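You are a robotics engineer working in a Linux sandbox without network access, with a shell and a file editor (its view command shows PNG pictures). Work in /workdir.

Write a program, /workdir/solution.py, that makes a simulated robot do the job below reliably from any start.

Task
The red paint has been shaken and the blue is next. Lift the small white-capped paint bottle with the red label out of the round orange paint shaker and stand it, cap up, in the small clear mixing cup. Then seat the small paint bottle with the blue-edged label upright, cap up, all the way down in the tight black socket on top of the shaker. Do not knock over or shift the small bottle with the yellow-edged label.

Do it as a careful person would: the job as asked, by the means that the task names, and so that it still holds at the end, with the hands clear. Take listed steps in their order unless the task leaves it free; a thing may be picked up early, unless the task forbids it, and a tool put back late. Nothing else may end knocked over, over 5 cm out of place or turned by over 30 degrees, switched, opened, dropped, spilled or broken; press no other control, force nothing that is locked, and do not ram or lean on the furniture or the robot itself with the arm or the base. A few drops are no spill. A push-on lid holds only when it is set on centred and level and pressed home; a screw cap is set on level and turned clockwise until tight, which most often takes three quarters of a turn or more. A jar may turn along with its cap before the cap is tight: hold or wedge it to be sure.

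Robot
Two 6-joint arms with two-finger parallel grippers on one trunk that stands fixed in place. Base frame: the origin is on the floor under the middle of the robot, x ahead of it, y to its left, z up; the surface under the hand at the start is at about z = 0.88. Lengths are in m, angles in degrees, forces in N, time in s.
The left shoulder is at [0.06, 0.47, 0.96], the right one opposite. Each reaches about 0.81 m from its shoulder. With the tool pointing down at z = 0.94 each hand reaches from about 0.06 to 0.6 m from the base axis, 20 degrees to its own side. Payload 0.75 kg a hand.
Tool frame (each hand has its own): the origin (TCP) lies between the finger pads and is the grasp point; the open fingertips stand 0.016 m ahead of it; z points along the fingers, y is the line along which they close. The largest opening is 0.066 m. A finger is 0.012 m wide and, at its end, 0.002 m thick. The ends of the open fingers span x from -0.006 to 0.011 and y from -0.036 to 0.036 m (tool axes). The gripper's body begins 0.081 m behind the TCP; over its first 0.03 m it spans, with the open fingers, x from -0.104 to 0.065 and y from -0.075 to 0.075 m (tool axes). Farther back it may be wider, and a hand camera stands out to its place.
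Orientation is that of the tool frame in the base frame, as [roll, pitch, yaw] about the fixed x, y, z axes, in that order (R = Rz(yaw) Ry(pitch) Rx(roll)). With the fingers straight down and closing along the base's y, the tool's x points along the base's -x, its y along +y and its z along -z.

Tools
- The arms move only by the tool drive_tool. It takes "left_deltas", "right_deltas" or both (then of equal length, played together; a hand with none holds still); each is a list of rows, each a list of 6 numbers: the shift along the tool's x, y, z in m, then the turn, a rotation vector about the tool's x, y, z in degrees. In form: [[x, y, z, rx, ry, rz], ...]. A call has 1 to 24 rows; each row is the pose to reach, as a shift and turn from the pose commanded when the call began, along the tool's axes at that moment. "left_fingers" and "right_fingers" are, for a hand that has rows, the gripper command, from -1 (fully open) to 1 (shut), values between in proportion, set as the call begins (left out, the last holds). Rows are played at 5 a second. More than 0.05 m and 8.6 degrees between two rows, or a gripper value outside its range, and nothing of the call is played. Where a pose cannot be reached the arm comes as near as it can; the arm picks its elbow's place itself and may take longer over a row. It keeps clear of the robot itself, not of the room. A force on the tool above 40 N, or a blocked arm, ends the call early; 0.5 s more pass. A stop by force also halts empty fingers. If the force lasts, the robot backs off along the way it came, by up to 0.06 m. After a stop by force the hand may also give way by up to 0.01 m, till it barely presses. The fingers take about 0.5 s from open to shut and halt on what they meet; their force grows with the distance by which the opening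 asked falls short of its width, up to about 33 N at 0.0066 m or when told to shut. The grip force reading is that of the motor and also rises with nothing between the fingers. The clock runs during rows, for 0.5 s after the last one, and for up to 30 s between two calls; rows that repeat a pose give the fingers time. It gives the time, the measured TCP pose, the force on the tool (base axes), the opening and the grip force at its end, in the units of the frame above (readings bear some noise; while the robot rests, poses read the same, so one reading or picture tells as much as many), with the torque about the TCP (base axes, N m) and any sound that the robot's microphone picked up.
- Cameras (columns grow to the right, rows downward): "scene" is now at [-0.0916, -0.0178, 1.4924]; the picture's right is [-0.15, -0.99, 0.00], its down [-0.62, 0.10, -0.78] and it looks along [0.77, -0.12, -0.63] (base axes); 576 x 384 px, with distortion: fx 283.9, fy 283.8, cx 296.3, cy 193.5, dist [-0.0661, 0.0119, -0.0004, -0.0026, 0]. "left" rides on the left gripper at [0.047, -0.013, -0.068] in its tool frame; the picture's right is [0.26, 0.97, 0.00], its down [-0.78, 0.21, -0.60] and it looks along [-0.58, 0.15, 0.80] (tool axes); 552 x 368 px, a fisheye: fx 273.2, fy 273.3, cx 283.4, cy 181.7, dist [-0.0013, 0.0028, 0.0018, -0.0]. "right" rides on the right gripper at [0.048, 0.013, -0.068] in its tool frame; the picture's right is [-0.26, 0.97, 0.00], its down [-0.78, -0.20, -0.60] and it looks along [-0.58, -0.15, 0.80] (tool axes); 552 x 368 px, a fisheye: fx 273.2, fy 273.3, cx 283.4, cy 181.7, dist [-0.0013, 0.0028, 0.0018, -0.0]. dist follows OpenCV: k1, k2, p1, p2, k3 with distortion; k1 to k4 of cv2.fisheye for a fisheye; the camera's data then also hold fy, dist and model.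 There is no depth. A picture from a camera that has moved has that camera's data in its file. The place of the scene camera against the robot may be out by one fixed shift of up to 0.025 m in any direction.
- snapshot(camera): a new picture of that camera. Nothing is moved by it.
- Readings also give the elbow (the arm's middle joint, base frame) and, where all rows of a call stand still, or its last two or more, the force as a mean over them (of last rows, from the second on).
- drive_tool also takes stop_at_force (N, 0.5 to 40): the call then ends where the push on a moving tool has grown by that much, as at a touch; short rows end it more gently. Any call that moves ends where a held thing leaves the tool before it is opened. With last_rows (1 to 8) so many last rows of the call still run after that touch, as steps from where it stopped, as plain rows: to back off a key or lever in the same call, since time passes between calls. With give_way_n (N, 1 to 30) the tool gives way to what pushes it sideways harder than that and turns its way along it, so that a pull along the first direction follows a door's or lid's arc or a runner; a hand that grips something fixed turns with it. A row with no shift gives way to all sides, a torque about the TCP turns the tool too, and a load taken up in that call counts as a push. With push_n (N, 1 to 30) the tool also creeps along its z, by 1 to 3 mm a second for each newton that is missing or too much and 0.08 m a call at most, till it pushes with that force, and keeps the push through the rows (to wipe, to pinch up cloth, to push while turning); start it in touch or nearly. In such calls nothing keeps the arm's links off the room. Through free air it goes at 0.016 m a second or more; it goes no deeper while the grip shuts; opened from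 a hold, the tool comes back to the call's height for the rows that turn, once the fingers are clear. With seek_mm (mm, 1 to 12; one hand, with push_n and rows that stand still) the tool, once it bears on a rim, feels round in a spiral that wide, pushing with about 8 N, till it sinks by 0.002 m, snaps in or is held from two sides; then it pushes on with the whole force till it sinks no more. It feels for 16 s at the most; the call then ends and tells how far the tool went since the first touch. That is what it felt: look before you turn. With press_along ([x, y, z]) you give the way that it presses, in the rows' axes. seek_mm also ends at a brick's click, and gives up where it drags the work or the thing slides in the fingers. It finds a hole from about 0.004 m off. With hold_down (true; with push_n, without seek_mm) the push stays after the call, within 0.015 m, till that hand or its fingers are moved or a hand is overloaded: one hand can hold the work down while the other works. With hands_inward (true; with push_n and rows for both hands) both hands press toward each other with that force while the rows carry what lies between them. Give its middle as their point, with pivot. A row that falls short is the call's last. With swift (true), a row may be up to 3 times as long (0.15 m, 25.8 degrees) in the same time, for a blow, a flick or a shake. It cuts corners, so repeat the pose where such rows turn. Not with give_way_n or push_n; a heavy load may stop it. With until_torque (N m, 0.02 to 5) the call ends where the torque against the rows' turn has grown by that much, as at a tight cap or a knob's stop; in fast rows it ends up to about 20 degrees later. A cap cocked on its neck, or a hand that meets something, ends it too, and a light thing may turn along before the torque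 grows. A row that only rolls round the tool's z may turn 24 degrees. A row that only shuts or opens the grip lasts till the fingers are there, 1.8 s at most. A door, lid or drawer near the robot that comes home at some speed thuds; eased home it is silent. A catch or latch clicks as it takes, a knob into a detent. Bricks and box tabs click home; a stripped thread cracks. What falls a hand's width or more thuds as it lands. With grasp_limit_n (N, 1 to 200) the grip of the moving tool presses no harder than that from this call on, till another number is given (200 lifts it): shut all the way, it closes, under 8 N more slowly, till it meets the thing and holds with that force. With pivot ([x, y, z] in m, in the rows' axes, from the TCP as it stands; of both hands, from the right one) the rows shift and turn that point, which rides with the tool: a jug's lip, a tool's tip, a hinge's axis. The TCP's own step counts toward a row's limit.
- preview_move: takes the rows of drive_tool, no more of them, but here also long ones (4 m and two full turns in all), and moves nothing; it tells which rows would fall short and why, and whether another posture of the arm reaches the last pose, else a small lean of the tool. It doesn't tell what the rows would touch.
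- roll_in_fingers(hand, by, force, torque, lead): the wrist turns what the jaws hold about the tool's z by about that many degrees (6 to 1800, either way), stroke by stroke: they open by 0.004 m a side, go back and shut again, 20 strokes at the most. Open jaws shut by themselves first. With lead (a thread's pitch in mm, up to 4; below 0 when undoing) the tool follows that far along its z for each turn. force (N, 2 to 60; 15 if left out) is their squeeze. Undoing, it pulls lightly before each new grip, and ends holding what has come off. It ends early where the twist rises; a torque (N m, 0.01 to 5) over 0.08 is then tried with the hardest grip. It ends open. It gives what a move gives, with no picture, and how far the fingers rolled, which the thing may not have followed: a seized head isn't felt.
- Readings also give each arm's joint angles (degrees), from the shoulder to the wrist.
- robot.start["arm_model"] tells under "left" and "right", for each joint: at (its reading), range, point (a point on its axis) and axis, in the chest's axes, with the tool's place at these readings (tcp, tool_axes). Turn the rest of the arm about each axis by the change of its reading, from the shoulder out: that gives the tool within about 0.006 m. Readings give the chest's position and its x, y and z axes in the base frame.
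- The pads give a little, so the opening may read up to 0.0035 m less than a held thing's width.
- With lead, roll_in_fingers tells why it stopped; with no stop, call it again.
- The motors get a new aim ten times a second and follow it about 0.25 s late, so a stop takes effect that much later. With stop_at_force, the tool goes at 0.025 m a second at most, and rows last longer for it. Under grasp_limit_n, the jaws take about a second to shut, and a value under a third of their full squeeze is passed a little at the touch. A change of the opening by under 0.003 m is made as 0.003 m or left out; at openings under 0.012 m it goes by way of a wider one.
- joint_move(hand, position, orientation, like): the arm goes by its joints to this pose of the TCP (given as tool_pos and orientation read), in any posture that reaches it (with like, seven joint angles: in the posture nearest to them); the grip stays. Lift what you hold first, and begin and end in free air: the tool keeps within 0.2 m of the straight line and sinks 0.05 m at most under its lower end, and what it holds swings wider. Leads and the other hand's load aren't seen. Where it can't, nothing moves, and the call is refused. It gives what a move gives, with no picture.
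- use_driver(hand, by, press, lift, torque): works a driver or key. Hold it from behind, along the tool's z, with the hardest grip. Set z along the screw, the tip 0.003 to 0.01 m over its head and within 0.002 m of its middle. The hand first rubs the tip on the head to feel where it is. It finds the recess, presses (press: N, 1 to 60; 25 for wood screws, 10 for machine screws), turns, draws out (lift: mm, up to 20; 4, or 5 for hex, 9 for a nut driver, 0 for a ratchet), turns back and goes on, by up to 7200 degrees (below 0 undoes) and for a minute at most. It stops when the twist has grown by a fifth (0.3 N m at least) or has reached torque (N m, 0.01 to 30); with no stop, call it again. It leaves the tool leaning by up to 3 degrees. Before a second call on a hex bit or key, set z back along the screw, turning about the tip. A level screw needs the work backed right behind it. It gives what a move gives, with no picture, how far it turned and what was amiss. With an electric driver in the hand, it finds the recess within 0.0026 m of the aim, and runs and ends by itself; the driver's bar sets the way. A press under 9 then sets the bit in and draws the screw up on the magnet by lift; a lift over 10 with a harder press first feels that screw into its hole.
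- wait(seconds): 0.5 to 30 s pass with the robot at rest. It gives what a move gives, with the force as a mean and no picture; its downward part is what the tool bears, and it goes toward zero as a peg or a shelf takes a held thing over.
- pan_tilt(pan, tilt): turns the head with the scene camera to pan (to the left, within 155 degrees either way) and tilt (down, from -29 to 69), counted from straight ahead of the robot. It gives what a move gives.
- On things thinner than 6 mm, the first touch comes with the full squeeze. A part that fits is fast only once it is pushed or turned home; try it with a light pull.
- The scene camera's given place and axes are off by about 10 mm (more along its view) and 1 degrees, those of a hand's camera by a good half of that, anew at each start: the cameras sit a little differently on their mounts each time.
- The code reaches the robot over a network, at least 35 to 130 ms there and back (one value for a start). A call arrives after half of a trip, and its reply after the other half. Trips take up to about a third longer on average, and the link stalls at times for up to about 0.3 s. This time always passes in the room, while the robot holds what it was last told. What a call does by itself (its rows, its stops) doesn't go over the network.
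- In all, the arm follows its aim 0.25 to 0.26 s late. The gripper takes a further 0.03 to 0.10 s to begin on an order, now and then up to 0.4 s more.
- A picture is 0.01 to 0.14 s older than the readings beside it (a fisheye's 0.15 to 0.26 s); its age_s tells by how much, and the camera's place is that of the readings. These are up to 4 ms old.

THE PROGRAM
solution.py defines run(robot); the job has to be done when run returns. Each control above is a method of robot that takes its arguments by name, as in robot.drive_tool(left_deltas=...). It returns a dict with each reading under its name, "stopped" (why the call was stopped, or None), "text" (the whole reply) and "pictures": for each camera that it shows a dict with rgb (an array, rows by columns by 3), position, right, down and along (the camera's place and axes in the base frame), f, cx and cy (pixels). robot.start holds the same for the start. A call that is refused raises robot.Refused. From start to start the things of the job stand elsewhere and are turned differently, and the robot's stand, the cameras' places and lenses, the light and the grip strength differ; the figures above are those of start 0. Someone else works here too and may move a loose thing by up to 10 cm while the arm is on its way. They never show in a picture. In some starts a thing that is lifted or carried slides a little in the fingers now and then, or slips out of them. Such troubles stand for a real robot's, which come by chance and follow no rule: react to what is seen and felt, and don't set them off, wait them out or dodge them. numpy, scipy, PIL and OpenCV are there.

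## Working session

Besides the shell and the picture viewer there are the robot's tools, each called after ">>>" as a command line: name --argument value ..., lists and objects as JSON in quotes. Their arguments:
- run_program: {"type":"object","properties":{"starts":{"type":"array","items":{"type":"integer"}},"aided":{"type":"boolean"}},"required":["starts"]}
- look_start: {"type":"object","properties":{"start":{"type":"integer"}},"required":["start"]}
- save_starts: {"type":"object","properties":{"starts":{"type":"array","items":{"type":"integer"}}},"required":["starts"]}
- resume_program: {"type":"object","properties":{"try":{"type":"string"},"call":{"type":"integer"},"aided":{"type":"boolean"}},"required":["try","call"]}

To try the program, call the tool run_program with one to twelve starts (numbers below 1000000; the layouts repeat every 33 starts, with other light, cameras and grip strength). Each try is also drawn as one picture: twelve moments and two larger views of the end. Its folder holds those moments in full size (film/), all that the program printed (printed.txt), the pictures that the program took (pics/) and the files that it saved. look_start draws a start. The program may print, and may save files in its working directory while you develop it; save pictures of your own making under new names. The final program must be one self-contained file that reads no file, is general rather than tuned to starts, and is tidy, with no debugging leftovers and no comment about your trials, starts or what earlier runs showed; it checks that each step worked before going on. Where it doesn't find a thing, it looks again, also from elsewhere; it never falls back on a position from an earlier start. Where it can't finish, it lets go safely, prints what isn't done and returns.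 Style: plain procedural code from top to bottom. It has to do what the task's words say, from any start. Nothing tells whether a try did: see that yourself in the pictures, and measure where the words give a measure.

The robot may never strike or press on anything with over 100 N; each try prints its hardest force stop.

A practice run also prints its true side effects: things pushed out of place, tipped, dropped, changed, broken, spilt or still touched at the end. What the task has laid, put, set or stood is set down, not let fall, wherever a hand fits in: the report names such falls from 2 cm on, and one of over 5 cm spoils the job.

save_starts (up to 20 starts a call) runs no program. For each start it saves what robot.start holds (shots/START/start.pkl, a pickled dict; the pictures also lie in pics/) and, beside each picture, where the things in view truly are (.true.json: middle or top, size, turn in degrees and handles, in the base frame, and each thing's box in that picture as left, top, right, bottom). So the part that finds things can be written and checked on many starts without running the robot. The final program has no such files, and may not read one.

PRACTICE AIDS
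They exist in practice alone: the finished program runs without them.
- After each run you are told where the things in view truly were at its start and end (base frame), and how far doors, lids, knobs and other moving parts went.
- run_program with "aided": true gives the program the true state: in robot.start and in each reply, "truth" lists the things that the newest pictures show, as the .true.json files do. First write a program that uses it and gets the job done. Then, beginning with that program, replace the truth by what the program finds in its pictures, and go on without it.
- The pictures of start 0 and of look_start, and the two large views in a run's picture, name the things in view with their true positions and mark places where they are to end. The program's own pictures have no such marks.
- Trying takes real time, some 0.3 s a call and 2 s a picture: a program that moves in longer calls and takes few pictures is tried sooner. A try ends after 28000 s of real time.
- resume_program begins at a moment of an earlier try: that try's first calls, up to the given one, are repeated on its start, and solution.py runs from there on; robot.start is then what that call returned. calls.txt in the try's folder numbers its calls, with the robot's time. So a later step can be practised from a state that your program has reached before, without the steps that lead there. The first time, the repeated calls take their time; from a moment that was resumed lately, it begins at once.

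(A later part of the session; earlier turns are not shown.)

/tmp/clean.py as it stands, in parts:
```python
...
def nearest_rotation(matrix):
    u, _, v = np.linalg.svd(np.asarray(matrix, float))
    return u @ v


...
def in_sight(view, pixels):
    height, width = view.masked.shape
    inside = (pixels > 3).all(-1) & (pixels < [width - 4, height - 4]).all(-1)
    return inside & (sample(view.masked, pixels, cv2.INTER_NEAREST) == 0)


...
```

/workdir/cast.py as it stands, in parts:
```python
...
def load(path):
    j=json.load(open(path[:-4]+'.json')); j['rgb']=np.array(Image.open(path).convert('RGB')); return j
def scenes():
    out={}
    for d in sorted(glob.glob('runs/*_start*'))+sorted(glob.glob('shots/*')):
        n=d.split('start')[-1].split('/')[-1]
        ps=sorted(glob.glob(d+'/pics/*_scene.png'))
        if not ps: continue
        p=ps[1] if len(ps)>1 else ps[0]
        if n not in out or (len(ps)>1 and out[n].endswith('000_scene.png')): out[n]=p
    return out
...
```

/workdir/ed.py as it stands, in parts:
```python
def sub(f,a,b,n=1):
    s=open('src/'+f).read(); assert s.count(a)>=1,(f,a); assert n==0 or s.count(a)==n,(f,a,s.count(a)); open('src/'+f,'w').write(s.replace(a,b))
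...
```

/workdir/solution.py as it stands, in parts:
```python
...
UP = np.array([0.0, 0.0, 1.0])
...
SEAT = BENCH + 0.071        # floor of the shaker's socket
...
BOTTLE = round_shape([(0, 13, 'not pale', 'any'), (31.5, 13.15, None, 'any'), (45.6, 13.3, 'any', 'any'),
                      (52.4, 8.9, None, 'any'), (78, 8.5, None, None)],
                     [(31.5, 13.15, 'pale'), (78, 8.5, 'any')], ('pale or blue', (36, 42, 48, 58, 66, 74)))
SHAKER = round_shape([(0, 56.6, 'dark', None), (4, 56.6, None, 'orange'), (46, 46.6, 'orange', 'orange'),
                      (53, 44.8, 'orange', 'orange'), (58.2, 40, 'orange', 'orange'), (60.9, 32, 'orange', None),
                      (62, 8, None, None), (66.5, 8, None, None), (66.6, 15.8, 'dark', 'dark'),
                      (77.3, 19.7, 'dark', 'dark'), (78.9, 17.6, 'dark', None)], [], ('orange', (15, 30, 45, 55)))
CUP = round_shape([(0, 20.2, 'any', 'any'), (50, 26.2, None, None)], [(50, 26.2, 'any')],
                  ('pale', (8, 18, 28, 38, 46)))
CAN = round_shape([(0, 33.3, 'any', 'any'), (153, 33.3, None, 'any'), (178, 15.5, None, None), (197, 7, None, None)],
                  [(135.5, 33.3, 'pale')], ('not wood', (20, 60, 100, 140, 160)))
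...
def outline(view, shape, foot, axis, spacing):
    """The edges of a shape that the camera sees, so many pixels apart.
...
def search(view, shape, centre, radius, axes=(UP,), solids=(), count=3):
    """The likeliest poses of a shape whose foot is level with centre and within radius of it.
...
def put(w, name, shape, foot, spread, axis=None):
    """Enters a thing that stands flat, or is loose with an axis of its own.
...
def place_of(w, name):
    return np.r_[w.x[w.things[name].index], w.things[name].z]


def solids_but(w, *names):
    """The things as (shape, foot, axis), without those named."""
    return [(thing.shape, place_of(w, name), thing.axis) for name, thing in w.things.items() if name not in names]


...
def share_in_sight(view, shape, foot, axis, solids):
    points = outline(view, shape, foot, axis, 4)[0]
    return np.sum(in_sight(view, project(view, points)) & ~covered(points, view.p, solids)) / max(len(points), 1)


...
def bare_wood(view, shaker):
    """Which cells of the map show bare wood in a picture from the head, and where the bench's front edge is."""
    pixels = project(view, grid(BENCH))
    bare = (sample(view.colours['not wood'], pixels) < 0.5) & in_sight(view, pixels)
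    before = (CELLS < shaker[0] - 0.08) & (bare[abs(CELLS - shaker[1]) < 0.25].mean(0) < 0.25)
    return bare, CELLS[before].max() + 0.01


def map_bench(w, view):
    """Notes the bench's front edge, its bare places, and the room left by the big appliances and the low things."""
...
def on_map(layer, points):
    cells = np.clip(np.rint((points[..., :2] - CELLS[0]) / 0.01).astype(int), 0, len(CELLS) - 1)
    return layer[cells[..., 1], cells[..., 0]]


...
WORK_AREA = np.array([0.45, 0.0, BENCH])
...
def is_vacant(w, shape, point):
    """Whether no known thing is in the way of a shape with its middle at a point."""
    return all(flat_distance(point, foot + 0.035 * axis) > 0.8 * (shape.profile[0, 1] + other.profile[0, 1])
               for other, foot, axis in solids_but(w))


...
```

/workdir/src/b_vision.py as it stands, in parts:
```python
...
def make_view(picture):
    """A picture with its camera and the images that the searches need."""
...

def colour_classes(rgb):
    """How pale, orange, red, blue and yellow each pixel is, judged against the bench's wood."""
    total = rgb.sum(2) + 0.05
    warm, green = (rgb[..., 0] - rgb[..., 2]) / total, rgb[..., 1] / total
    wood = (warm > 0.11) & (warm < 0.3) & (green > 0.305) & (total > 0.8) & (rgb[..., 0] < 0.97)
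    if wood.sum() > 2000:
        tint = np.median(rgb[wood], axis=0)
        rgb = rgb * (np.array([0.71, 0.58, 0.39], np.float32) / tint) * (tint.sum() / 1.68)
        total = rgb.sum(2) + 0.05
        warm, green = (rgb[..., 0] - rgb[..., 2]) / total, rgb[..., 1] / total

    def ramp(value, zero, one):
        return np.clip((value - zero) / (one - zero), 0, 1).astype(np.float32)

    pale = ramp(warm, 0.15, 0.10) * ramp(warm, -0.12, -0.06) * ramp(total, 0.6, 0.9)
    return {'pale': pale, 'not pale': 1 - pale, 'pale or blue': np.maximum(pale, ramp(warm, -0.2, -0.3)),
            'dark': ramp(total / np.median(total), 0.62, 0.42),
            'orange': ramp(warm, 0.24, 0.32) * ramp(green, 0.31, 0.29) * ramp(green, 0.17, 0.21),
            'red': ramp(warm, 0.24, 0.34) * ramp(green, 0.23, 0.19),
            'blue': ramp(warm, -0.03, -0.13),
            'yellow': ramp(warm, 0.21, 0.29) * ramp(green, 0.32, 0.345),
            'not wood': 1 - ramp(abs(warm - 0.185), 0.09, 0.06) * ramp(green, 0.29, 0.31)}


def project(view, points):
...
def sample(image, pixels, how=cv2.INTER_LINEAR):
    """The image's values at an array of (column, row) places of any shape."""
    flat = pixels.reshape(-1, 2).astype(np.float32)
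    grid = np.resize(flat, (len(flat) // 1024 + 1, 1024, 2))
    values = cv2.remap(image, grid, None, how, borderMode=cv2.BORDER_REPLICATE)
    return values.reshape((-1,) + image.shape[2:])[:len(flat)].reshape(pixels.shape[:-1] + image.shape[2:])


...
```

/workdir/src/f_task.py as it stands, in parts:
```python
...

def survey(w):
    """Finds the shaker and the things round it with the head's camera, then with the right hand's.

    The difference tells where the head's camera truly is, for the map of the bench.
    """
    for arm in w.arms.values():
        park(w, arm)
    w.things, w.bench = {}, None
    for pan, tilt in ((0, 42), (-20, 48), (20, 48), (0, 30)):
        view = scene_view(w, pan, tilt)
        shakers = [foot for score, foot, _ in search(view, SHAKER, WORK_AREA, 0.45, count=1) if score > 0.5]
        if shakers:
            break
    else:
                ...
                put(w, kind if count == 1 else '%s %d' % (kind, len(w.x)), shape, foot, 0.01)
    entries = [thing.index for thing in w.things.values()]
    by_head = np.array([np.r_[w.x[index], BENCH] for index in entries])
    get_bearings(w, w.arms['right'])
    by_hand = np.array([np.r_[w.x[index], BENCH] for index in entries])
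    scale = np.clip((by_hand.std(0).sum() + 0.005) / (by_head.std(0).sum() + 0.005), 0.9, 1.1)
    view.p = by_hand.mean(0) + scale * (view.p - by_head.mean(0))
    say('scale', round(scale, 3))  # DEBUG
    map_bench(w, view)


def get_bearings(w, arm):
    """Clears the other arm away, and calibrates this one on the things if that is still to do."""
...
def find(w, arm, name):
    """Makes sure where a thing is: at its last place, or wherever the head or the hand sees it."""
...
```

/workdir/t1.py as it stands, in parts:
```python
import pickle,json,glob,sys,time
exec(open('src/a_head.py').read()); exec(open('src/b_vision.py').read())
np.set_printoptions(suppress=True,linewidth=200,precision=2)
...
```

```bash
cd /workdir && export OMP_NUM_THREADS=1 OPENBLAS_NUM_THREADS=1 && cat ed.py && python3 - <<'E'
p='src/b_vision.py'
s=open(p).read()
old=s[s.index('def colour_classes(rgb):'):s.index('    def ramp(value, zero, one):')]
new='''def chroma(rgb):
    """Each pixel's brightness, and how warm and how green it is."""
    total = rgb.sum(2) + 0.05
    return total, (rgb[..., 0] - rgb[..., 2]) / total, rgb[..., 1] / total


def without_cast(rgb):
    """Balances a picture so that the bench's wood, its warmest large surface, gets a set colour."""
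    unclipped = rgb[..., 0] < 0.97
    for _ in range(2):
        total, warm, green = chroma(rgb)
        woody = unclipped & (warm < 0.3) & (green > 0.305) & (total > min(0.8, 0.7 * np.median(total)))
        for least in (0.14, 0.11, 0.08, 0.05):
            wood = woody & (warm > least)
            if wood.mean() > 0.03:
                tint = np.median(rgb[wood], axis=0)
                rgb = rgb * (np.array([0.71, 0.58, 0.39], np.float32) / tint) * (tint.sum() / 1.68)
                break
    return rgb


def colour_classes(rgb):
    """How pale, orange, red, blue and yellow each pixel is, judged against the bench's wood."""
    total, warm, green = chroma(without_cast(rgb))

'''
open(p,'w').write(s.replace(old,new))
E
python3 final.py && cp solution.py /tmp/new_sol.py && cp old/final_029.py /tmp/old_sol.py && cat > cast2.py <<'E'
import sys,glob,numpy as np,cv2
sys.path.insert(0,'/tmp')
import importlib
from cast import load,scenes
import old_sol as O, solution as N
rng=np.random.default_rng(0)
def tinted(pic,wa,gr,br):
    g=np.array([1+1.5*wa,1+4.4*gr,1-1.5*wa])*br
    q=dict(pic); q['rgb']=np.clip(pic['rgb']*g,0,255).astype(np.uint8); return q
g=np.stack(np.meshgrid(np.arange(.44,.62,.005),np.arange(-.25,.05,.005),[.88]),-1).reshape(-1,3)
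items=list(scenes().items())
for wa,gr,br in ((0,0,1),(-.04,0,1),(-.06,0,1),(-.08,0,1),(.04,0,1),(.06,0,1),(0,-.01,1),(0,-.016,1),(0,.015,1),(0,0,.6),(0,0,1.3),(-.05,-.01,.7)):
    res={O:[],N:[]}
    for n,p in items[::2]+[i for i in items if i[0]=='360']:
        pic=load(p); ref=N.make_view(pic); px=N.project(ref,g)
        k=N.sample(ref.colours['not wood'],px)<.1
        for M in res:
            v=M.make_view(tinted(pic,wa,gr,br))
            res[M].append(((M.sample(v.colours['not wood'],px)[k]<.5).mean(),M.sample(v.colours['pale'],px)[k].mean(),(v.colours['not wood']<.5).mean()-(ref.colours['not wood']<.5).mean()))
    print((wa,gr,br),*['| %s wood lost in %d, pale wood in %d, false wood in %d'%(t,(np.array(res[M])[:,0]<.85).sum(),(np.array(res[M])[:,1]>.2).sum(),(np.array(res[M])[:,2]>.1).sum()) for t,M in (('old',O),('new',N))],len(res[N]),flush=True)
E
python3 cast2.py
```

```text
def sub(f,a,b,n=1):
    s=open('src/'+f).read(); assert s.count(a)>=1,(f,a); assert n==0 or s.count(a)==n,(f,a,s.count(a)); open('src/'+f,'w').write(s.replace(a,b))
def cut(f,a,b,new):
    s=open('src/'+f).read(); i=s.index(a); j=s.index(b,i) if b else len(s); open('src/'+f,'w').write(s[:i]+new+s[j:])
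undefined set() lines 1593
unused attrs set()
(0, 0, 1) | old wood lost in 2, pale wood in 2, false wood in 0 | new wood lost in 0, pale wood in 0, false wood in 0 55
(-0.04, 0, 1) | old wood lost in 6, pale wood in 6, false wood in 0 | new wood lost in 0, pale wood in 0, false wood in 0 55
(-0.06, 0, 1) | old wood lost in 25, pale wood in 25, false wood in 0 | new wood lost in 2, pale wood in 2, false wood in 0 55
(-0.08, 0, 1) | old wood lost in 40, pale wood in 40, false wood in 0 | new wood lost in 3, pale wood in 3, false wood in 0 55
(0.04, 0, 1) | old wood lost in 0, pale wood in 0, false wood in 0 | new wood lost in 0, pale wood in 0, false wood in 0 55
(0.06, 0, 1) | old wood lost in 0, pale wood in 0, false wood in 0 | new wood lost in 0, pale wood in 0, false wood in 0 55
(0, -0.01, 1) | old wood lost in 2, pale wood in 2, false wood in 0 | new wood lost in 0, pale wood in 0, false wood in 0 55
(0, -0.016, 1) | old wood lost in 2, pale wood in 2, false wood in 0 | new wood lost in 0, pale wood in 0, false wood in 0 55
(0, 0.015, 1) | old wood lost in 2, pale wood in 2, false wood in 0 | new wood lost in 0, pale wood in 0, false wood in 0 55
(0, 0, 0.6) | old wood lost in 2, pale wood in 2, false wood in 0 | new wood lost in 0, pale wood in 0, false wood in 0 55
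(0, 0, 1.3) | old wood lost in 2, pale wood in 2, false wood in 0 | new wood lost in 0, pale wood in 0, false wood in 0 55
(-0.05, -0.01, 0.7) | old wood lost in 14, pale wood in 15, false wood in 0 | new wood lost in 2, pale wood in 2, false wood in 0 55
```

```bash
cd /workdir && export OMP_NUM_THREADS=1 OPENBLAS_NUM_THREADS=1 && cat > cast3.py <<'E'
import sys,glob,numpy as np,cv2
sys.path.insert(0,'/tmp')
from cast import load
import old_sol as O, solution as N
g=np.stack(np.meshgrid(np.arange(.44,.62,.005),np.arange(-.25,.05,.005),[.88]),-1).reshape(-1,3)
rows=[]
def old_bal(rgb):
    t,w,gr=N.chroma(rgb); wood=(w>.11)&(w<.3)&(gr>.305)&(t>.8)&(rgb[...,0]<.97)
    if wood.sum()>2000:
        tint=np.median(rgb[wood],axis=0); return rgb*(np.array([.71,.58,.39],np.float32)/tint)*(tint.sum()/1.68)
    return rgb
for d in sorted(glob.glob('runs/02[0-9]_start*')):
    ps=[p for p in sorted(glob.glob(d+'/pics/*.png')) if 'scene' not in p and '000_' not in p][::4]
    for p in ps:
        pic=load(p); rgb=cv2.GaussianBlur(pic['rgb'].astype(np.float32)/255,(0,0),.7)
        v=type('V',(),dict(p=np.array(pic['position']),R=N.nearest_rotation(np.column_stack([pic['right'],pic['down'],pic['along']])),lens=pic,masked=np.zeros(rgb.shape[:2],np.uint8)))
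        px=N.project(v,g); px=px[N.in_sight(v,px)]
        if len(px)<50: continue
        t,w,gr=(N.sample(a,px) for a in N.chroma(rgb)); k=(w>.06)&(w<.3)&(gr>.305)&(t>.7)
        if k.sum()<50: continue
        rows.append((np.median(w[k]),*[np.median(N.sample(N.chroma(f(rgb))[1],px[k])) for f in (old_bal,N.without_cast)],p))
a=np.array([r[:3] for r in rows]); print(len(a)); print(np.percentile(a,[0,1,5,50,95,99,100],axis=0).round(3))
for r in sorted(rows,key=lambda r:r[2])[:6]+sorted(rows,key=lambda r:r[2])[-4:]: print(np.round(r[:3],3),r[3])
E
python3 cast3.py
```

```text
539
[[0.065 0.087 0.118]
 [0.087 0.118 0.134]
 [0.1   0.142 0.146]
 [0.13  0.177 0.179]
 [0.165 0.19  0.191]
 [0.19  0.196 0.196]
 [0.209 0.21  0.201]]
[0.085 0.118 0.118] runs/021_start7/pics/118_right.png
[0.083 0.118 0.118] runs/021_start7/pics/135_right.png
[0.071 0.121 0.123] runs/029_start357/pics/051_right.png
[0.102 0.13  0.127] runs/024_start333/pics/052_right.png
[0.12  0.132 0.129] runs/029_start359/pics/029_right.png
[0.111 0.134 0.134] runs/021_start0/pics/105_right.png
[0.184 0.21  0.197] runs/024_start339/pics/069_right.png
[0.149 0.202 0.201] runs/021_start63/pics/180_right.png
[0.139 0.199 0.201] runs/025_start346/pics/098_left.png
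[0.149 0.202 0.201] runs/021_start63/pics/122_right.png
```

>>> run_program --starts '[360]'

```text
start 360: the program ran to its end; ended at 182 s after 128 calls; force stops 0; side effects: none; picture: runs/031_start360/film.png
truly, at the start (base frame, m): paint bottle middle [0.58, -0.05, 0.988], turned 90.0 degrees; funnel cup top [0.45, 0.09, 0.884], turned -114.0 degrees; paint bottle middle [0.465, -0.05, 0.917], turned -90.0 degrees; vortex cup top [0.58, -0.05, 0.951], turned -90.0 degrees; paint bottle middle [0.465, -0.11, 0.917], turned -90.0 degrees; paint bottle cap middle [0.465, -0.11, 0.946], turned -90.0 degrees; red paint can nozzle middle [0.55, 0.105, 1.07], slid to -0.0 (shut 0.0, open 0.003); paint bottle cap middle [0.465, -0.05, 0.946], turned -90.0 degrees; mixing cup middle [0.45, 0.09, 0.905], turned -114.0 degrees; primer can nozzle middle [0.55, 0.19, 1.07], slid to -0.0 (shut 0.0, open 0.003); red paint can middle [0.55, 0.105, 0.97], turned -90.0 degrees; soap mould pattern middle [0.49, -0.2, 0.891], turned -90.0 degrees; paint bottle cap middle [0.58, -0.05, 1.017], turned 90.0 degrees; spray booth power switch middle [0.513, 0.305, 1.242], turned to -9.0 degrees (shut -9.0, open 9.0); primer can middle [0.55, 0.19, 0.97], turned -90.0 degrees; vacuum former power switch middle [0.531, -0.33, 0.93], turned to -9.0 degrees (shut -9.0, open 9.0)
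truly, at the end (base frame, m): paint bottle middle [0.453, 0.094, 0.921], turned 127.0 degrees; funnel cup top [0.45, 0.091, 0.884], turned -114.0 degrees; paint bottle middle [0.58, -0.05, 0.988], turned -72.0 degrees; vortex cup top [0.58, -0.05, 0.951], turned -90.0 degrees; paint bottle middle [0.465, -0.11, 0.917], turned -90.0 degrees; spray booth power switch middle [0.513, 0.305, 1.242], turned to -9.0 degrees (shut -9.0, open 9.0); vacuum former power switch middle [0.531, -0.33, 0.93], turned to -9.0 degrees (shut -9.0, open 9.0); vacuum former vacuum switch middle [0.531, -0.51, 0.93], turned to -9.0 degrees (shut -9.0, open 9.0); primer can nozzle middle [0.55, 0.19, 1.07], slid to -0.0 (shut 0.0, open 0.003); soap mould pattern middle [0.49, -0.2, 0.891], turned -90.0 degrees; paint bottle cap middle [0.465, -0.11, 0.946], turned -90.0 degrees; paint bottle cap middle [0.453, 0.094, 0.95], turned 127.0 degrees; vacuum former frame middle [0.625, -0.42, 0.999], slid to -0.0 (shut 0.0, open 0.195); primer can middle [0.55, 0.19, 0.97], turned -90.0 degrees
truly, parts that move: red paint can nozzle slides from 0 (shut) to 3 (open) mm: -0 at the start, -0 to -0 on the way, -0 at the end; primer can nozzle slides from 0 (shut) to 3 (open) mm: -0 at the start, -0 to -0 on the way, -0 at the end; spray booth power switch turns from -9 (shut) to 9 (open) degrees: -9 at the start, -9 to -9 on the way, -9 at the end; vacuum former power switch turns from -9 (shut) to 9 (open) degrees: -9 at the start, -9 to -9 on the way, -9 at the end; paint shaker cup slides from 0 (shut) to 4 (open) mm: -0 at the start, -0 to 1.5 on the way, -0 at the end; vacuum former vacuum switch turns from -9 (shut) to 9 (open) degrees: -9 at the start, -9 to -9 on the way, -9 at the end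; vacuum former frame slides from 0 (shut) to 195 (open) mm: -0 at the start, -0 to -0 on the way, -0 at the end; paint shaker drive slides from -3 (shut) to 3 (open) mm: -0 at the start, -0 to -0 on the way, -0 at the end
```

```bash
cd /workdir && cp solution.py old/final_030.py && python3 -c "
for n in [2003,2013,393,426,4001,4010,4019,4028,4033,4040,4047,4052,7001,7013,7019,7027,7034,7041,7048,7052]: print(n,n%33,end='; ')"
```

```text
2003 23; 2013 0; 393 30; 426 30; 4001 8; 4010 17; 4019 26; 4028 2; 4033 7; 4040 14; 4047 21; 4052 26; 7001 5; 7013 17; 7019 23; 7027 31; 7034 5; 7041 12; 7048 19; 7052 23; 
```

```bash
cd /workdir && export OMP_NUM_THREADS=1 OPENBLAS_NUM_THREADS=1 && cat > cast4.py <<'E'
import sys,time,numpy as np,cv2
from cast import load,scenes
from solution import *
rng=np.random.default_rng(1)
def head(pic):
    view=make_view(pic)
    s=[(sc,f) for sc,f,_ in search(view,SHAKER,WORK_AREA,0.45,count=1)]
    if not s or s[0][0]<=.5: return 'NO SHAKER %s'%s
    w=SimpleNamespace(things={},x=np.zeros(18),P=np.eye(18))
    shaker=s[0][1]; front=bare_wood(view,shaker)[1]
    put(w,'shaker',SHAKER,shaker,.025); put(w,'red',BOTTLE,np.r_[shaker[:2],SEAT],.003)
    for kind, shape, least, count in (('can', CAN, 0.57, 4), ('cup', CUP, 0.5, 1), ('bottle', BOTTLE, 0.52, 4)):
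        for score, foot, _ in search(view, shape, shaker, 0.32, solids=solids_but(w), count=count):
            plain = foot[0] > front and share_in_sight(view, shape, foot, UP, solids_but(w)) > 0.5
            if score > least and plain and is_vacant(w, shape, foot):
                put(w, kind if count == 1 else '%s %d' % (kind, len(w.x)), shape, foot, 0.01)
    rel={n:(place_of(w,n)-shaker)[:2] for n in w.things}
    bad=[]
    for k,p in (('bottle',(-.115,0)),('bottle',(-.115,-.06)),('can',(-.03,.155)),('can',(-.03,.24))):
        if not any(n.startswith(k) and np.linalg.norm(v-p)<.025 for n,v in rel.items()): bad.append('miss %s%s'%(k,p))
    if 'cup' not in rel or not -.17<rel['cup'][0]<-.08: bad.append('cup %s'%rel.get('cup'))
    if not .15<shaker[0]-front<.21: bad.append('front %.3f'%(shaker[0]-front))
    map_bench(w,view)
    if on_map(w.bench.room,shaker+[-.115,0,0])<.05: bad.append('room')
    return ' '.join(bad)
n0=0
for n,p in scenes().items():
    if p.endswith('000_scene.png'): continue
    pic=load(p); q=dict(pic)
    wa,gr,br,bl=rng.normal(0,.025),rng.normal(0,.004),rng.uniform(.75,1.15),rng.uniform(.3,.7)
    q['rgb']=np.clip(cv2.GaussianBlur(pic['rgb'].astype(np.float32),(0,0),bl)*np.array([1+1.5*wa,1+4.4*gr,1-1.5*wa])*br+rng.normal(0,2,pic['rgb'].shape),0,255).astype(np.uint8)
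    a,b=head(pic),head(q); n0+=1
    if a or b: print(n,'plain:',a,'| degraded (%.3f %.3f %.2f %.2f):'%(wa,gr,br,bl),b,flush=True)
print(n0,'pictures')
E
timeout 570 python3 cast4.py
```

```text
63 plain: miss bottle(-0.115, -0.06) front 0.210 | degraded (-0.005 -0.002 0.79 0.48): miss bottle(-0.115, -0.06) front 0.210
344 plain: miss can(-0.03, 0.24) | degraded (0.005 -0.003 0.89 0.41): miss can(-0.03, 0.24)
358 plain: miss can(-0.03, 0.24) | degraded (0.003 0.002 1.13 0.41): miss can(-0.03, 0.24)
84 pictures
```

```bash
cd /workdir && export OMP_NUM_THREADS=1 OPENBLAS_NUM_THREADS=1 && cat > /tmp/b.py <<'E'
import sys; sys.path.insert(0,'/workdir')
import numpy as np,cv2
from cast import load,scenes
from solution import *
sc=scenes(); ims=[]
for n in ('344','358','63'):
    pic=load(sc[n]); view=make_view(pic); shaker=search(view,SHAKER,WORK_AREA,0.45,count=1)[0][1]
    so=[(SHAKER,shaker,UP),(BOTTLE,np.r_[shaker[:2],SEAT],UP)]
    print(n,sc[n],shaker.round(3),[(round(float(a),2),(b-shaker)[:2].round(3).tolist()) for a,b,c in search(view,CAN,shaker,0.32,solids=so,count=6)])
    im=cv2.resize(pic['rgb'][:,:,::-1],None,fx=3,fy=3,interpolation=cv2.INTER_CUBIC)
    for a,b,c in search(view,CAN,shaker,0.32,solids=so,count=4):
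        for u in project(view,outline(view,CAN,b,UP,2)[0]): cv2.circle(im,tuple(((u+.5)*3).astype(int).tolist()),1,(0,255,0) if a>.57 else (0,0,255),-1)
    u=(project(view,shaker)*3).astype(int); ims.append(im[u[1]-230:u[1]+130,u[0]-370:u[0]+130])
cv2.imwrite('/tmp/c.png',np.hstack(ims))
E
python3 /tmp/b.py
```

```text
344 runs/025_start344/pics/011_scene.png [ 0.597 -0.107  0.88 ] [(0.74, [-0.032, 0.27]), (0.69, [-0.032, 0.167]), (0.39, [-0.084, 0.0]), (0.36, [0.212, -0.276]), (0.36, [-0.321, -0.084]), (0.33, [-0.308, -0.032])]
358 runs/029_start358/pics/011_scene.png [ 0.584 -0.153  0.88 ] [(0.75, [-0.037, 0.267]), (0.72, [-0.031, 0.168]), (0.37, [-0.089, 0.01]), (0.37, [-0.309, -0.021]), (0.35, [0.199, -0.267]), (0.35, [-0.121, 0.168])]
63 runs/019_start63/pics/012_scene.png [ 0.63 -0.06  0.88] [(0.73, [-0.032, 0.264]), (0.65, [-0.027, 0.167]), (0.49, [-0.129, 0.156]), (0.4, [-0.048, -0.296]), (0.39, [0.188, -0.285]), (0.38, [-0.35, -0.038])]
```

View /tmp/c.png

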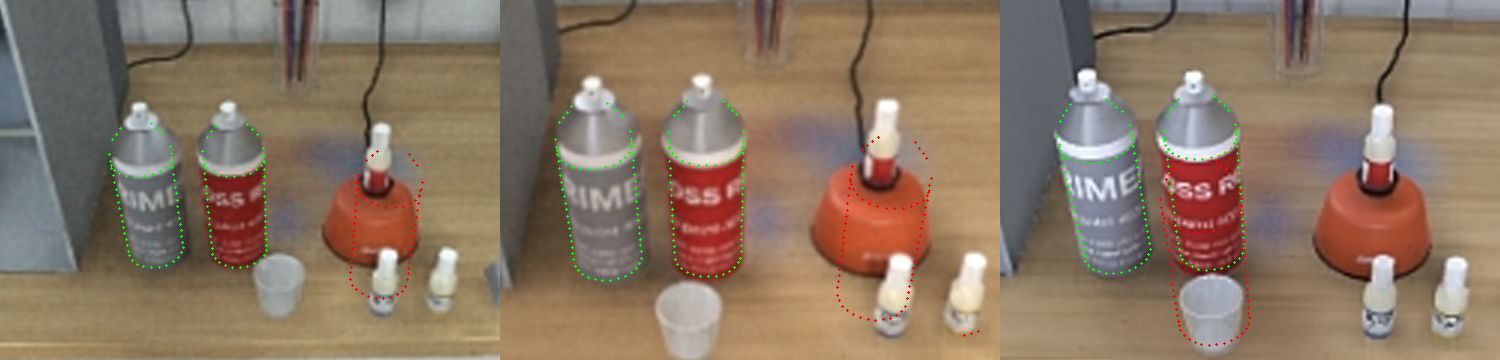

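```bash
cd /workdir && export OMP_NUM_THREADS=1 OPENBLAS_NUM_THREADS=1 && cat > /tmp/d.py <<'E'
import sys; sys.path.insert(0,'/workdir')
import numpy as np,cv2
from cast import load,scenes
from solution import *
rows=[]
for n,p in scenes().items():
    if p.endswith('000_scene.png'): continue
    view=make_view(load(p)); shaker=search(view,SHAKER,WORK_AREA,0.45,count=1)[0][1]
    so=[(SHAKER,shaker,UP),(BOTTLE,np.r_[shaker[:2],SEAT],UP)]
    so+=[(CAN,b,UP) for a,b,c in search(view,CAN,shaker,0.32,solids=so,count=2)]
    so+=[(CUP,b,UP) for a,b,c in search(view,CUP,shaker,0.32,solids=so,count=1)]
    f=[(round(float(a),2),(b-shaker)[:2].round(3)) for a,b,c in search(view,BOTTLE,shaker,0.32,solids=so,count=8)]
    real=[(i,a) for i,(a,b) in enumerate(f) if min(np.linalg.norm(b-q) for q in ((-.12,0),(-.12,-.063)))<.025]
    rows.append((min([a for i,a in real]+[0]*(len(real)<2)),max([i for i,a in real]+[0]),n,[(a,b.tolist()) for a,b in f[:5]]))
for r in sorted(rows)[:5]: print(r)
print('worst rank',sorted([r[1] for r in rows])[-8:])
E
python3 /tmp/d.py
```

```text
(0.44, 7, '23', [(0.76, [-0.115, -0.065]), (0.75, [-0.115, -0.003]), (0.52, [0.121, -0.036]), (0.47, [-0.278, -0.093]), (0.47, [-0.137, -0.053])])
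(0.44, 7, '338', [(0.83, [-0.118, -0.069]), (0.75, [-0.122, -0.005]), (0.52, [-0.255, -0.103]), (0.5, [-0.274, -0.093]), (0.5, [-0.274, -0.054])])
(0.45, 5, '348', [(0.77, [-0.112, -0.064]), (0.74, [-0.112, -0.005]), (0.53, [-0.261, -0.107]), (0.49, [0.117, -0.011]), (0.49, [-0.261, -0.064])])
(0.46, 7, '343', [(0.81, [-0.109, -0.066]), (0.76, [-0.115, 0.0]), (0.65, [0.098, -0.027]), (0.55, [-0.131, -0.055]), (0.52, [-0.251, -0.082])])
(0.46, 7, '359', [(0.81, [-0.117, -0.063]), (0.77, [-0.117, -0.003]), (0.57, [-0.285, -0.045]), (0.52, [-0.279, -0.111]), (0.51, [0.141, 0.165])])
worst rank [6, 6, 7, 7, 7, 7, 7, 7]
```

```bash
cd /workdir && export OMP_NUM_THREADS=1 OPENBLAS_NUM_THREADS=1 && sed -i 's/^    real=.*/    real=[next(((i,a) for i,(a,b) in enumerate(f) if np.linalg.norm(b-q)<.028),(9,0)) for q in ((-.12,0),(-.12,-.063))]/' /tmp/d.py && echo "print([r for r in rows if r[2]=='63'])" >> /tmp/d.py && python3 /tmp/d.py
```

```text
(0.55, 2, '360', [(0.65, [-0.117, -0.003]), (0.63, [0.117, -0.009]), (0.55, [-0.117, -0.063]), (0.54, [-0.29, -0.063]), (0.54, [-0.302, -0.123])])
(0.6, 2, '30', [(0.75, [-0.118, -0.063]), (0.61, [0.118, -0.009]), (0.6, [-0.118, 0.003]), (0.54, [-0.305, -0.124]), (0.54, [-0.305, -0.057])])
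(0.6, 2, '337', [(0.7, [-0.115, -0.003]), (0.6, [-0.289, -0.034]), (0.6, [-0.115, -0.059]), (0.58, [0.127, -0.028]), (0.53, [-0.295, -0.096])])
(0.61, 1, '364', [(0.79, [-0.116, -0.062]), (0.61, [-0.116, -0.003]), (0.54, [-0.276, -0.11]), (0.52, [-0.276, -0.044]), (0.5, [0.116, -0.021])])
(0.62, 1, '24', [(0.65, [-0.108, -0.06]), (0.62, [-0.108, 0.0]), (0.54, [0.108, 0.27]), (0.53, [-0.288, -0.06]), (0.5, [-0.27, -0.12])])
worst rank [1, 1, 1, 1, 2, 2, 2, 2]
[(0.74, 1, '63', [(0.75, [-0.14, -0.065]), (0.74, [-0.134, -0.0]), (0.55, [-0.323, -0.059]), (0.54, [0.043, 0.269]), (0.53, [-0.328, -0.124])])]
```

```bash
cd /workdir && grep -n "map_bench(w, view)" -A4 src/f_task.py src/e_plan.py | head -20; python3 - <<'E'
from ed import *
import glob
f=[p[4:] for p in glob.glob('src/*.py') if 'def survey(w)' in open(p).read()][0]
sub(f,"""    The difference tells where the head's camera truly is, for the map of the bench.
""","""    The difference tells where the head's camera truly is, for the map of the bench.
    The yellow bottle has to be known so that the hands keep clear of it.
""")
sub(f,"""    map_bench(w, view)
""","""    map_bench(w, view)
    if 'yellow' not in w.things:
        find(w, w.arms['right'], 'yellow')
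""")
E
python3 final.py && cp solution.py old/final_032.py && diff old/final_030.py solution.py; python3 - <<'E'
s=open('/workdir/solution.py').read()
s=s.replace("('bottle', BOTTLE, 0.52, 4)","('bottle', BOTTLE, 0.99, 4)").replace("""        find(w, w.arms['right'], 'yellow')
""","""        find(w, w.arms['right'], 'yellow')
        print('known', {n: place_of(w, n).round(3).tolist() for n in w.things})
""")
open('/workdir/solution.py','w').write(s)
E
```

```text
src/f_task.py:56:    map_bench(w, view)
src/f_task.py-57-
src/f_task.py-58-
src/f_task.py-59-def get_bearings(w, arm):
src/f_task.py-60-    """Clears the other arm away, and calibrates this one on the things if that is still to do."""
undefined set() lines 1596
unused attrs set()
1133a1134
>     The yellow bottle has to be known so that the hands keep clear of it.
1160a1162,1163
>     if 'yellow' not in w.things:
>         find(w, w.arms['right'], 'yellow')
```

>>> run_program --starts '[360,2]' --aided true

```text
start 360: the program ran to its end; ended at 260 s after 146 calls; force stops 0; side effects: none; picture: runs/032_start360/film.png
truly, at the start (base frame, m): paint bottle middle [0.58, -0.05, 0.988], turned 90.0 degrees; funnel cup top [0.45, 0.09, 0.884], turned -114.0 degrees; paint bottle middle [0.465, -0.05, 0.917], turned -90.0 degrees; vortex cup top [0.58, -0.05, 0.951], turned -90.0 degrees; paint bottle middle [0.465, -0.11, 0.917], turned -90.0 degrees; paint bottle cap middle [0.465, -0.11, 0.946], turned -90.0 degrees; red paint can nozzle middle [0.55, 0.105, 1.07], slid to -0.0 (shut 0.0, open 0.003); paint bottle cap middle [0.465, -0.05, 0.946], turned -90.0 degrees; mixing cup middle [0.45, 0.09, 0.905], turned -114.0 degrees; primer can nozzle middle [0.55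, 0.19, 1.07], slid to -0.0 (shut 0.0, open 0.003); red paint can middle [0.55, 0.105, 0.97], turned -90.0 degrees; soap mould pattern middle [0.49, -0.2, 0.891], turned -90.0 degrees; paint bottle cap middle [0.58, -0.05, 1.017], turned 90.0 degrees; spray booth power switch middle [0.513, 0.305, 1.242], turned to -9.0 degrees (shut -9.0, open 9.0); primer can middle [0.55, 0.19, 0.97], turned -90.0 degrees; vacuum former power switch middle [0.531, -0.33, 0.93], turned to -9.0 degrees (shut -9.0, open 9.0)
truly, at the end (base frame, m): paint bottle middle [0.454, 0.091, 0.921], turned 86.0 degrees; funnel cup top [0.45, 0.09, 0.884], turned -114.0 degrees; paint bottle middle [0.58, -0.05, 0.988], turned -72.0 degrees; vortex cup top [0.58, -0.05, 0.951], turned -90.0 degrees; paint bottle middle [0.465, -0.11, 0.917], turned -90.0 degrees; spray booth power switch middle [0.513, 0.305, 1.242], turned to -9.0 degrees (shut -9.0, open 9.0); vacuum former power switch middle [0.531, -0.33, 0.93], turned to -9.0 degrees (shut -9.0, open 9.0); vacuum former vacuum switch middle [0.531, -0.51, 0.93], turned to -9.0 degrees (shut -9.0, open 9.0); primer can nozzle middle [0.55, 0.19, 1.07], slid to -0.0 (shut 0.0, open 0.003); soap mould pattern middle [0.49, -0.2, 0.891], turned -90.0 degrees; paint bottle cap middle [0.465, -0.11, 0.946], turned -90.0 degrees; vacuum former frame middle [0.625, -0.42, 0.999], slid to -0.0 (shut 0.0, open 0.195); primer can middle [0.55, 0.19, 0.97], turned -90.0 degrees
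truly, parts that move: red paint can nozzle slides from 0 (shut) to 3 (open) mm: -0 at the start, -0 to -0 on the way, -0 at the end; primer can nozzle slides from 0 (shut) to 3 (open) mm: -0 at the start, -0 to -0 on the way, -0 at the end; spray booth power switch turns from -9 (shut) to 9 (open) degrees: -9 at the start, -9 to -9 on the way, -9 at the end; vacuum former power switch turns from -9 (shut) to 9 (open) degrees: -9 at the start, -9 to -9 on the way, -9 at the end; paint shaker cup slides from 0 (shut) to 4 (open) mm: -0 at the start, -0 to 1.4 on the way, -0 at the end; vacuum former vacuum switch turns from -9 (shut) to 9 (open) degrees: -9 at the start, -9 to -9 on the way, -9 at the end; vacuum former frame slides from 0 (shut) to 195 (open) mm: -0 at the start, -0 to -0 on the way, -0 at the end; paint shaker drive slides from -3 (shut) to 3 (open) mm: -0 at the start, -0 to -0 on the way, -0 at the end
known {'can 24': [0.561, 0.186, 0.88], 'shaker': [0.587, -0.056, 0.88], 'cup': [0.459, 0.087, 0.88], 'red': [0.587, -0.056, 0.951], 'can 22': [0.563, 0.105, 0.88], 'yellow': [0.472, -0.115, 0.88], 'blue': [0.472, -0.055, 0.88]}

start 2: the program ran to its end; ended at 361 s after 198 calls; force stops 0; side effects: none; picture: runs/032_start2/film.png
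truly, at the start (base frame, m): paint bottle middle [0.53, -0.1, 0.988], turned 90.0 degrees; funnel cup top [0.415, 0.154, 0.884], turned -32.0 degrees; paint bottle middle [0.415, -0.1, 0.917], turned -90.0 degrees; vortex cup top [0.53, -0.1, 0.951], turned -90.0 degrees; paint bottle middle [0.415, -0.16, 0.917], turned -90.0 degrees; primer can nozzle middle [0.5, 0.14, 1.07], slid to -0.0 (shut 0.0, open 0.003); red paint can nozzle middle [0.5, 0.055, 1.07], slid to -0.0 (shut 0.0, open 0.003); spray booth power switch middle [0.463, 0.255, 1.242], turned to -9.0 degrees (shut -9.0, open 9.0); mixing cup middle [0.415, 0.154, 0.905], turned -32.0 degrees; primer can middle [0.5, 0.14, 0.97], turned -90.0 degrees; red paint can middle [0.5, 0.055, 0.97], turned -90.0 degrees; paint bottle cap middle [0.415, -0.1, 0.946], turned -90.0 degrees; filament dryer start button middle [0.24, -0.932, 0.914], slid to -0.0 (shut 0.0, open 0.003); vacuum former vacuum switch middle [0.481, -0.56, 0.93], turned to -9.0 degrees (shut -9.0, open 9.0); paint bottle cap middle [0.53, -0.1, 1.017], turned 90.0 degrees; paint bottle cap middle [0.415, -0.16, 0.946], turned -90.0 degrees
truly, at the end (base frame, m): paint bottle middle [0.417, 0.152, 0.921], turned 113.0 degrees; funnel cup top [0.415, 0.154, 0.884], turned -32.0 degrees; paint bottle middle [0.53, -0.1, 0.988], turned -127.0 degrees; vortex cup top [0.53, -0.1, 0.951], turned -90.0 degrees; paint bottle middle [0.415, -0.16, 0.917], turned -90.0 degrees; spray booth power switch middle [0.463, 0.255, 1.242], turned to -9.0 degrees (shut -9.0, open 9.0); vacuum former power switch middle [0.481, -0.38, 0.93], turned to -9.0 degrees (shut -9.0, open 9.0); paint bottle cap middle [0.417, 0.152, 0.95], turned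 113.0 degrees; vacuum former vacuum switch middle [0.481, -0.56, 0.93], turned to -9.0 degrees (shut -9.0, open 9.0); paint bottle cap middle [0.415, -0.16, 0.946], turned -90.0 degrees; soap mould pattern middle [0.44, -0.25, 0.891], turned -90.0 degrees; primer can nozzle middle [0.5, 0.14, 1.07], slid to -0.0 (shut 0.0, open 0.003); vacuum former frame middle [0.575, -0.47, 0.999], slid to -0.0 (shut 0.0, open 0.195); mixing cup middle [0.415, 0.154, 0.905], turned -32.0 degrees; vacuum former clamp ring middle [0.602, -0.498, 1.006], turned to -0.0 degrees (shut 0.0, open 92.0); desk sign blank middle [0.59, 0.45, 0.954], turned -90.0 degrees
truly, parts that move: primer can nozzle slides from 0 (shut) to 3 (open) mm: -0 at the start, -0 to -0 on the way, -0 at the end; red paint can nozzle slides from 0 (shut) to 3 (open) mm: -0 at the start, -0 to -0 on the way, -0 at the end; spray booth power switch turns from -9 (shut) to 9 (open) degrees: -9 at the start, -9 to -9 on the way, -9 at the end; filament dryer start button slides from 0 (shut) to 3 (open) mm: -0 at the start, -0 to -0 on the way, -0 at the end; vacuum former vacuum switch turns from -9 (shut) to 9 (open) degrees: -9 at the start, -9 to -9 on the way, -9 at the end; vacuum former power switch turns from -9 (shut) to 9 (open) degrees: -9 at the start, -9 to -9 on the way, -9 at the end; paint shaker cup slides from 0 (shut) to 4 (open) mm: -0 at the start, -0 to 0.1 on the way, -0 at the end; vacuum former frame slides from 0 (shut) to 195 (open) mm: -0 at the start, -0 to -0 on the way, -0 at the end
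known {'can 24': [0.504, 0.146, 0.88], 'cup': [0.416, 0.153, 0.88], 'shaker': [0.534, -0.099, 0.88], 'red': [0.534, -0.099, 0.951], 'can 22': [0.506, 0.06, 0.88], 'yellow': [0.42, -0.159, 0.88], 'blue': [0.42, -0.099, 0.88]}
```

```bash
cd /workdir && python3 final.py && cmp solution.py old/final_032.py && grep -n "'bottle', BOTTLE\|print(" solution.py; python3 -c "
for n in [2003,2013,393,4001,4010,4019,4028,4033,4040,4047,7013,7027,7048,8002,8009,8016,8023,8030,9001,9011]: print(n,n%33,end='; ')"
```

```text
undefined set() lines 1596
unused attrs set()
1150:    for kind, shape, least, count in (('can', CAN, 0.57, 4), ('cup', CUP, 0.5, 1), ('bottle', BOTTLE, 0.52, 4)):
1587:            print('Setback:', trouble)
1594:        print('Setback:', trouble)
1596:        print('Not done: the %s is not in the %s.' % (title(name), site.name))
2003 23; 2013 0; 393 30; 4001 8; 4010 17; 4019 26; 4028 2; 4033 7; 4040 14; 4047 21; 7013 17; 7027 31; 7048 19; 8002 16; 8009 23; 8016 30; 8023 4; 8030 11; 9001 25; 9011 2; 
```

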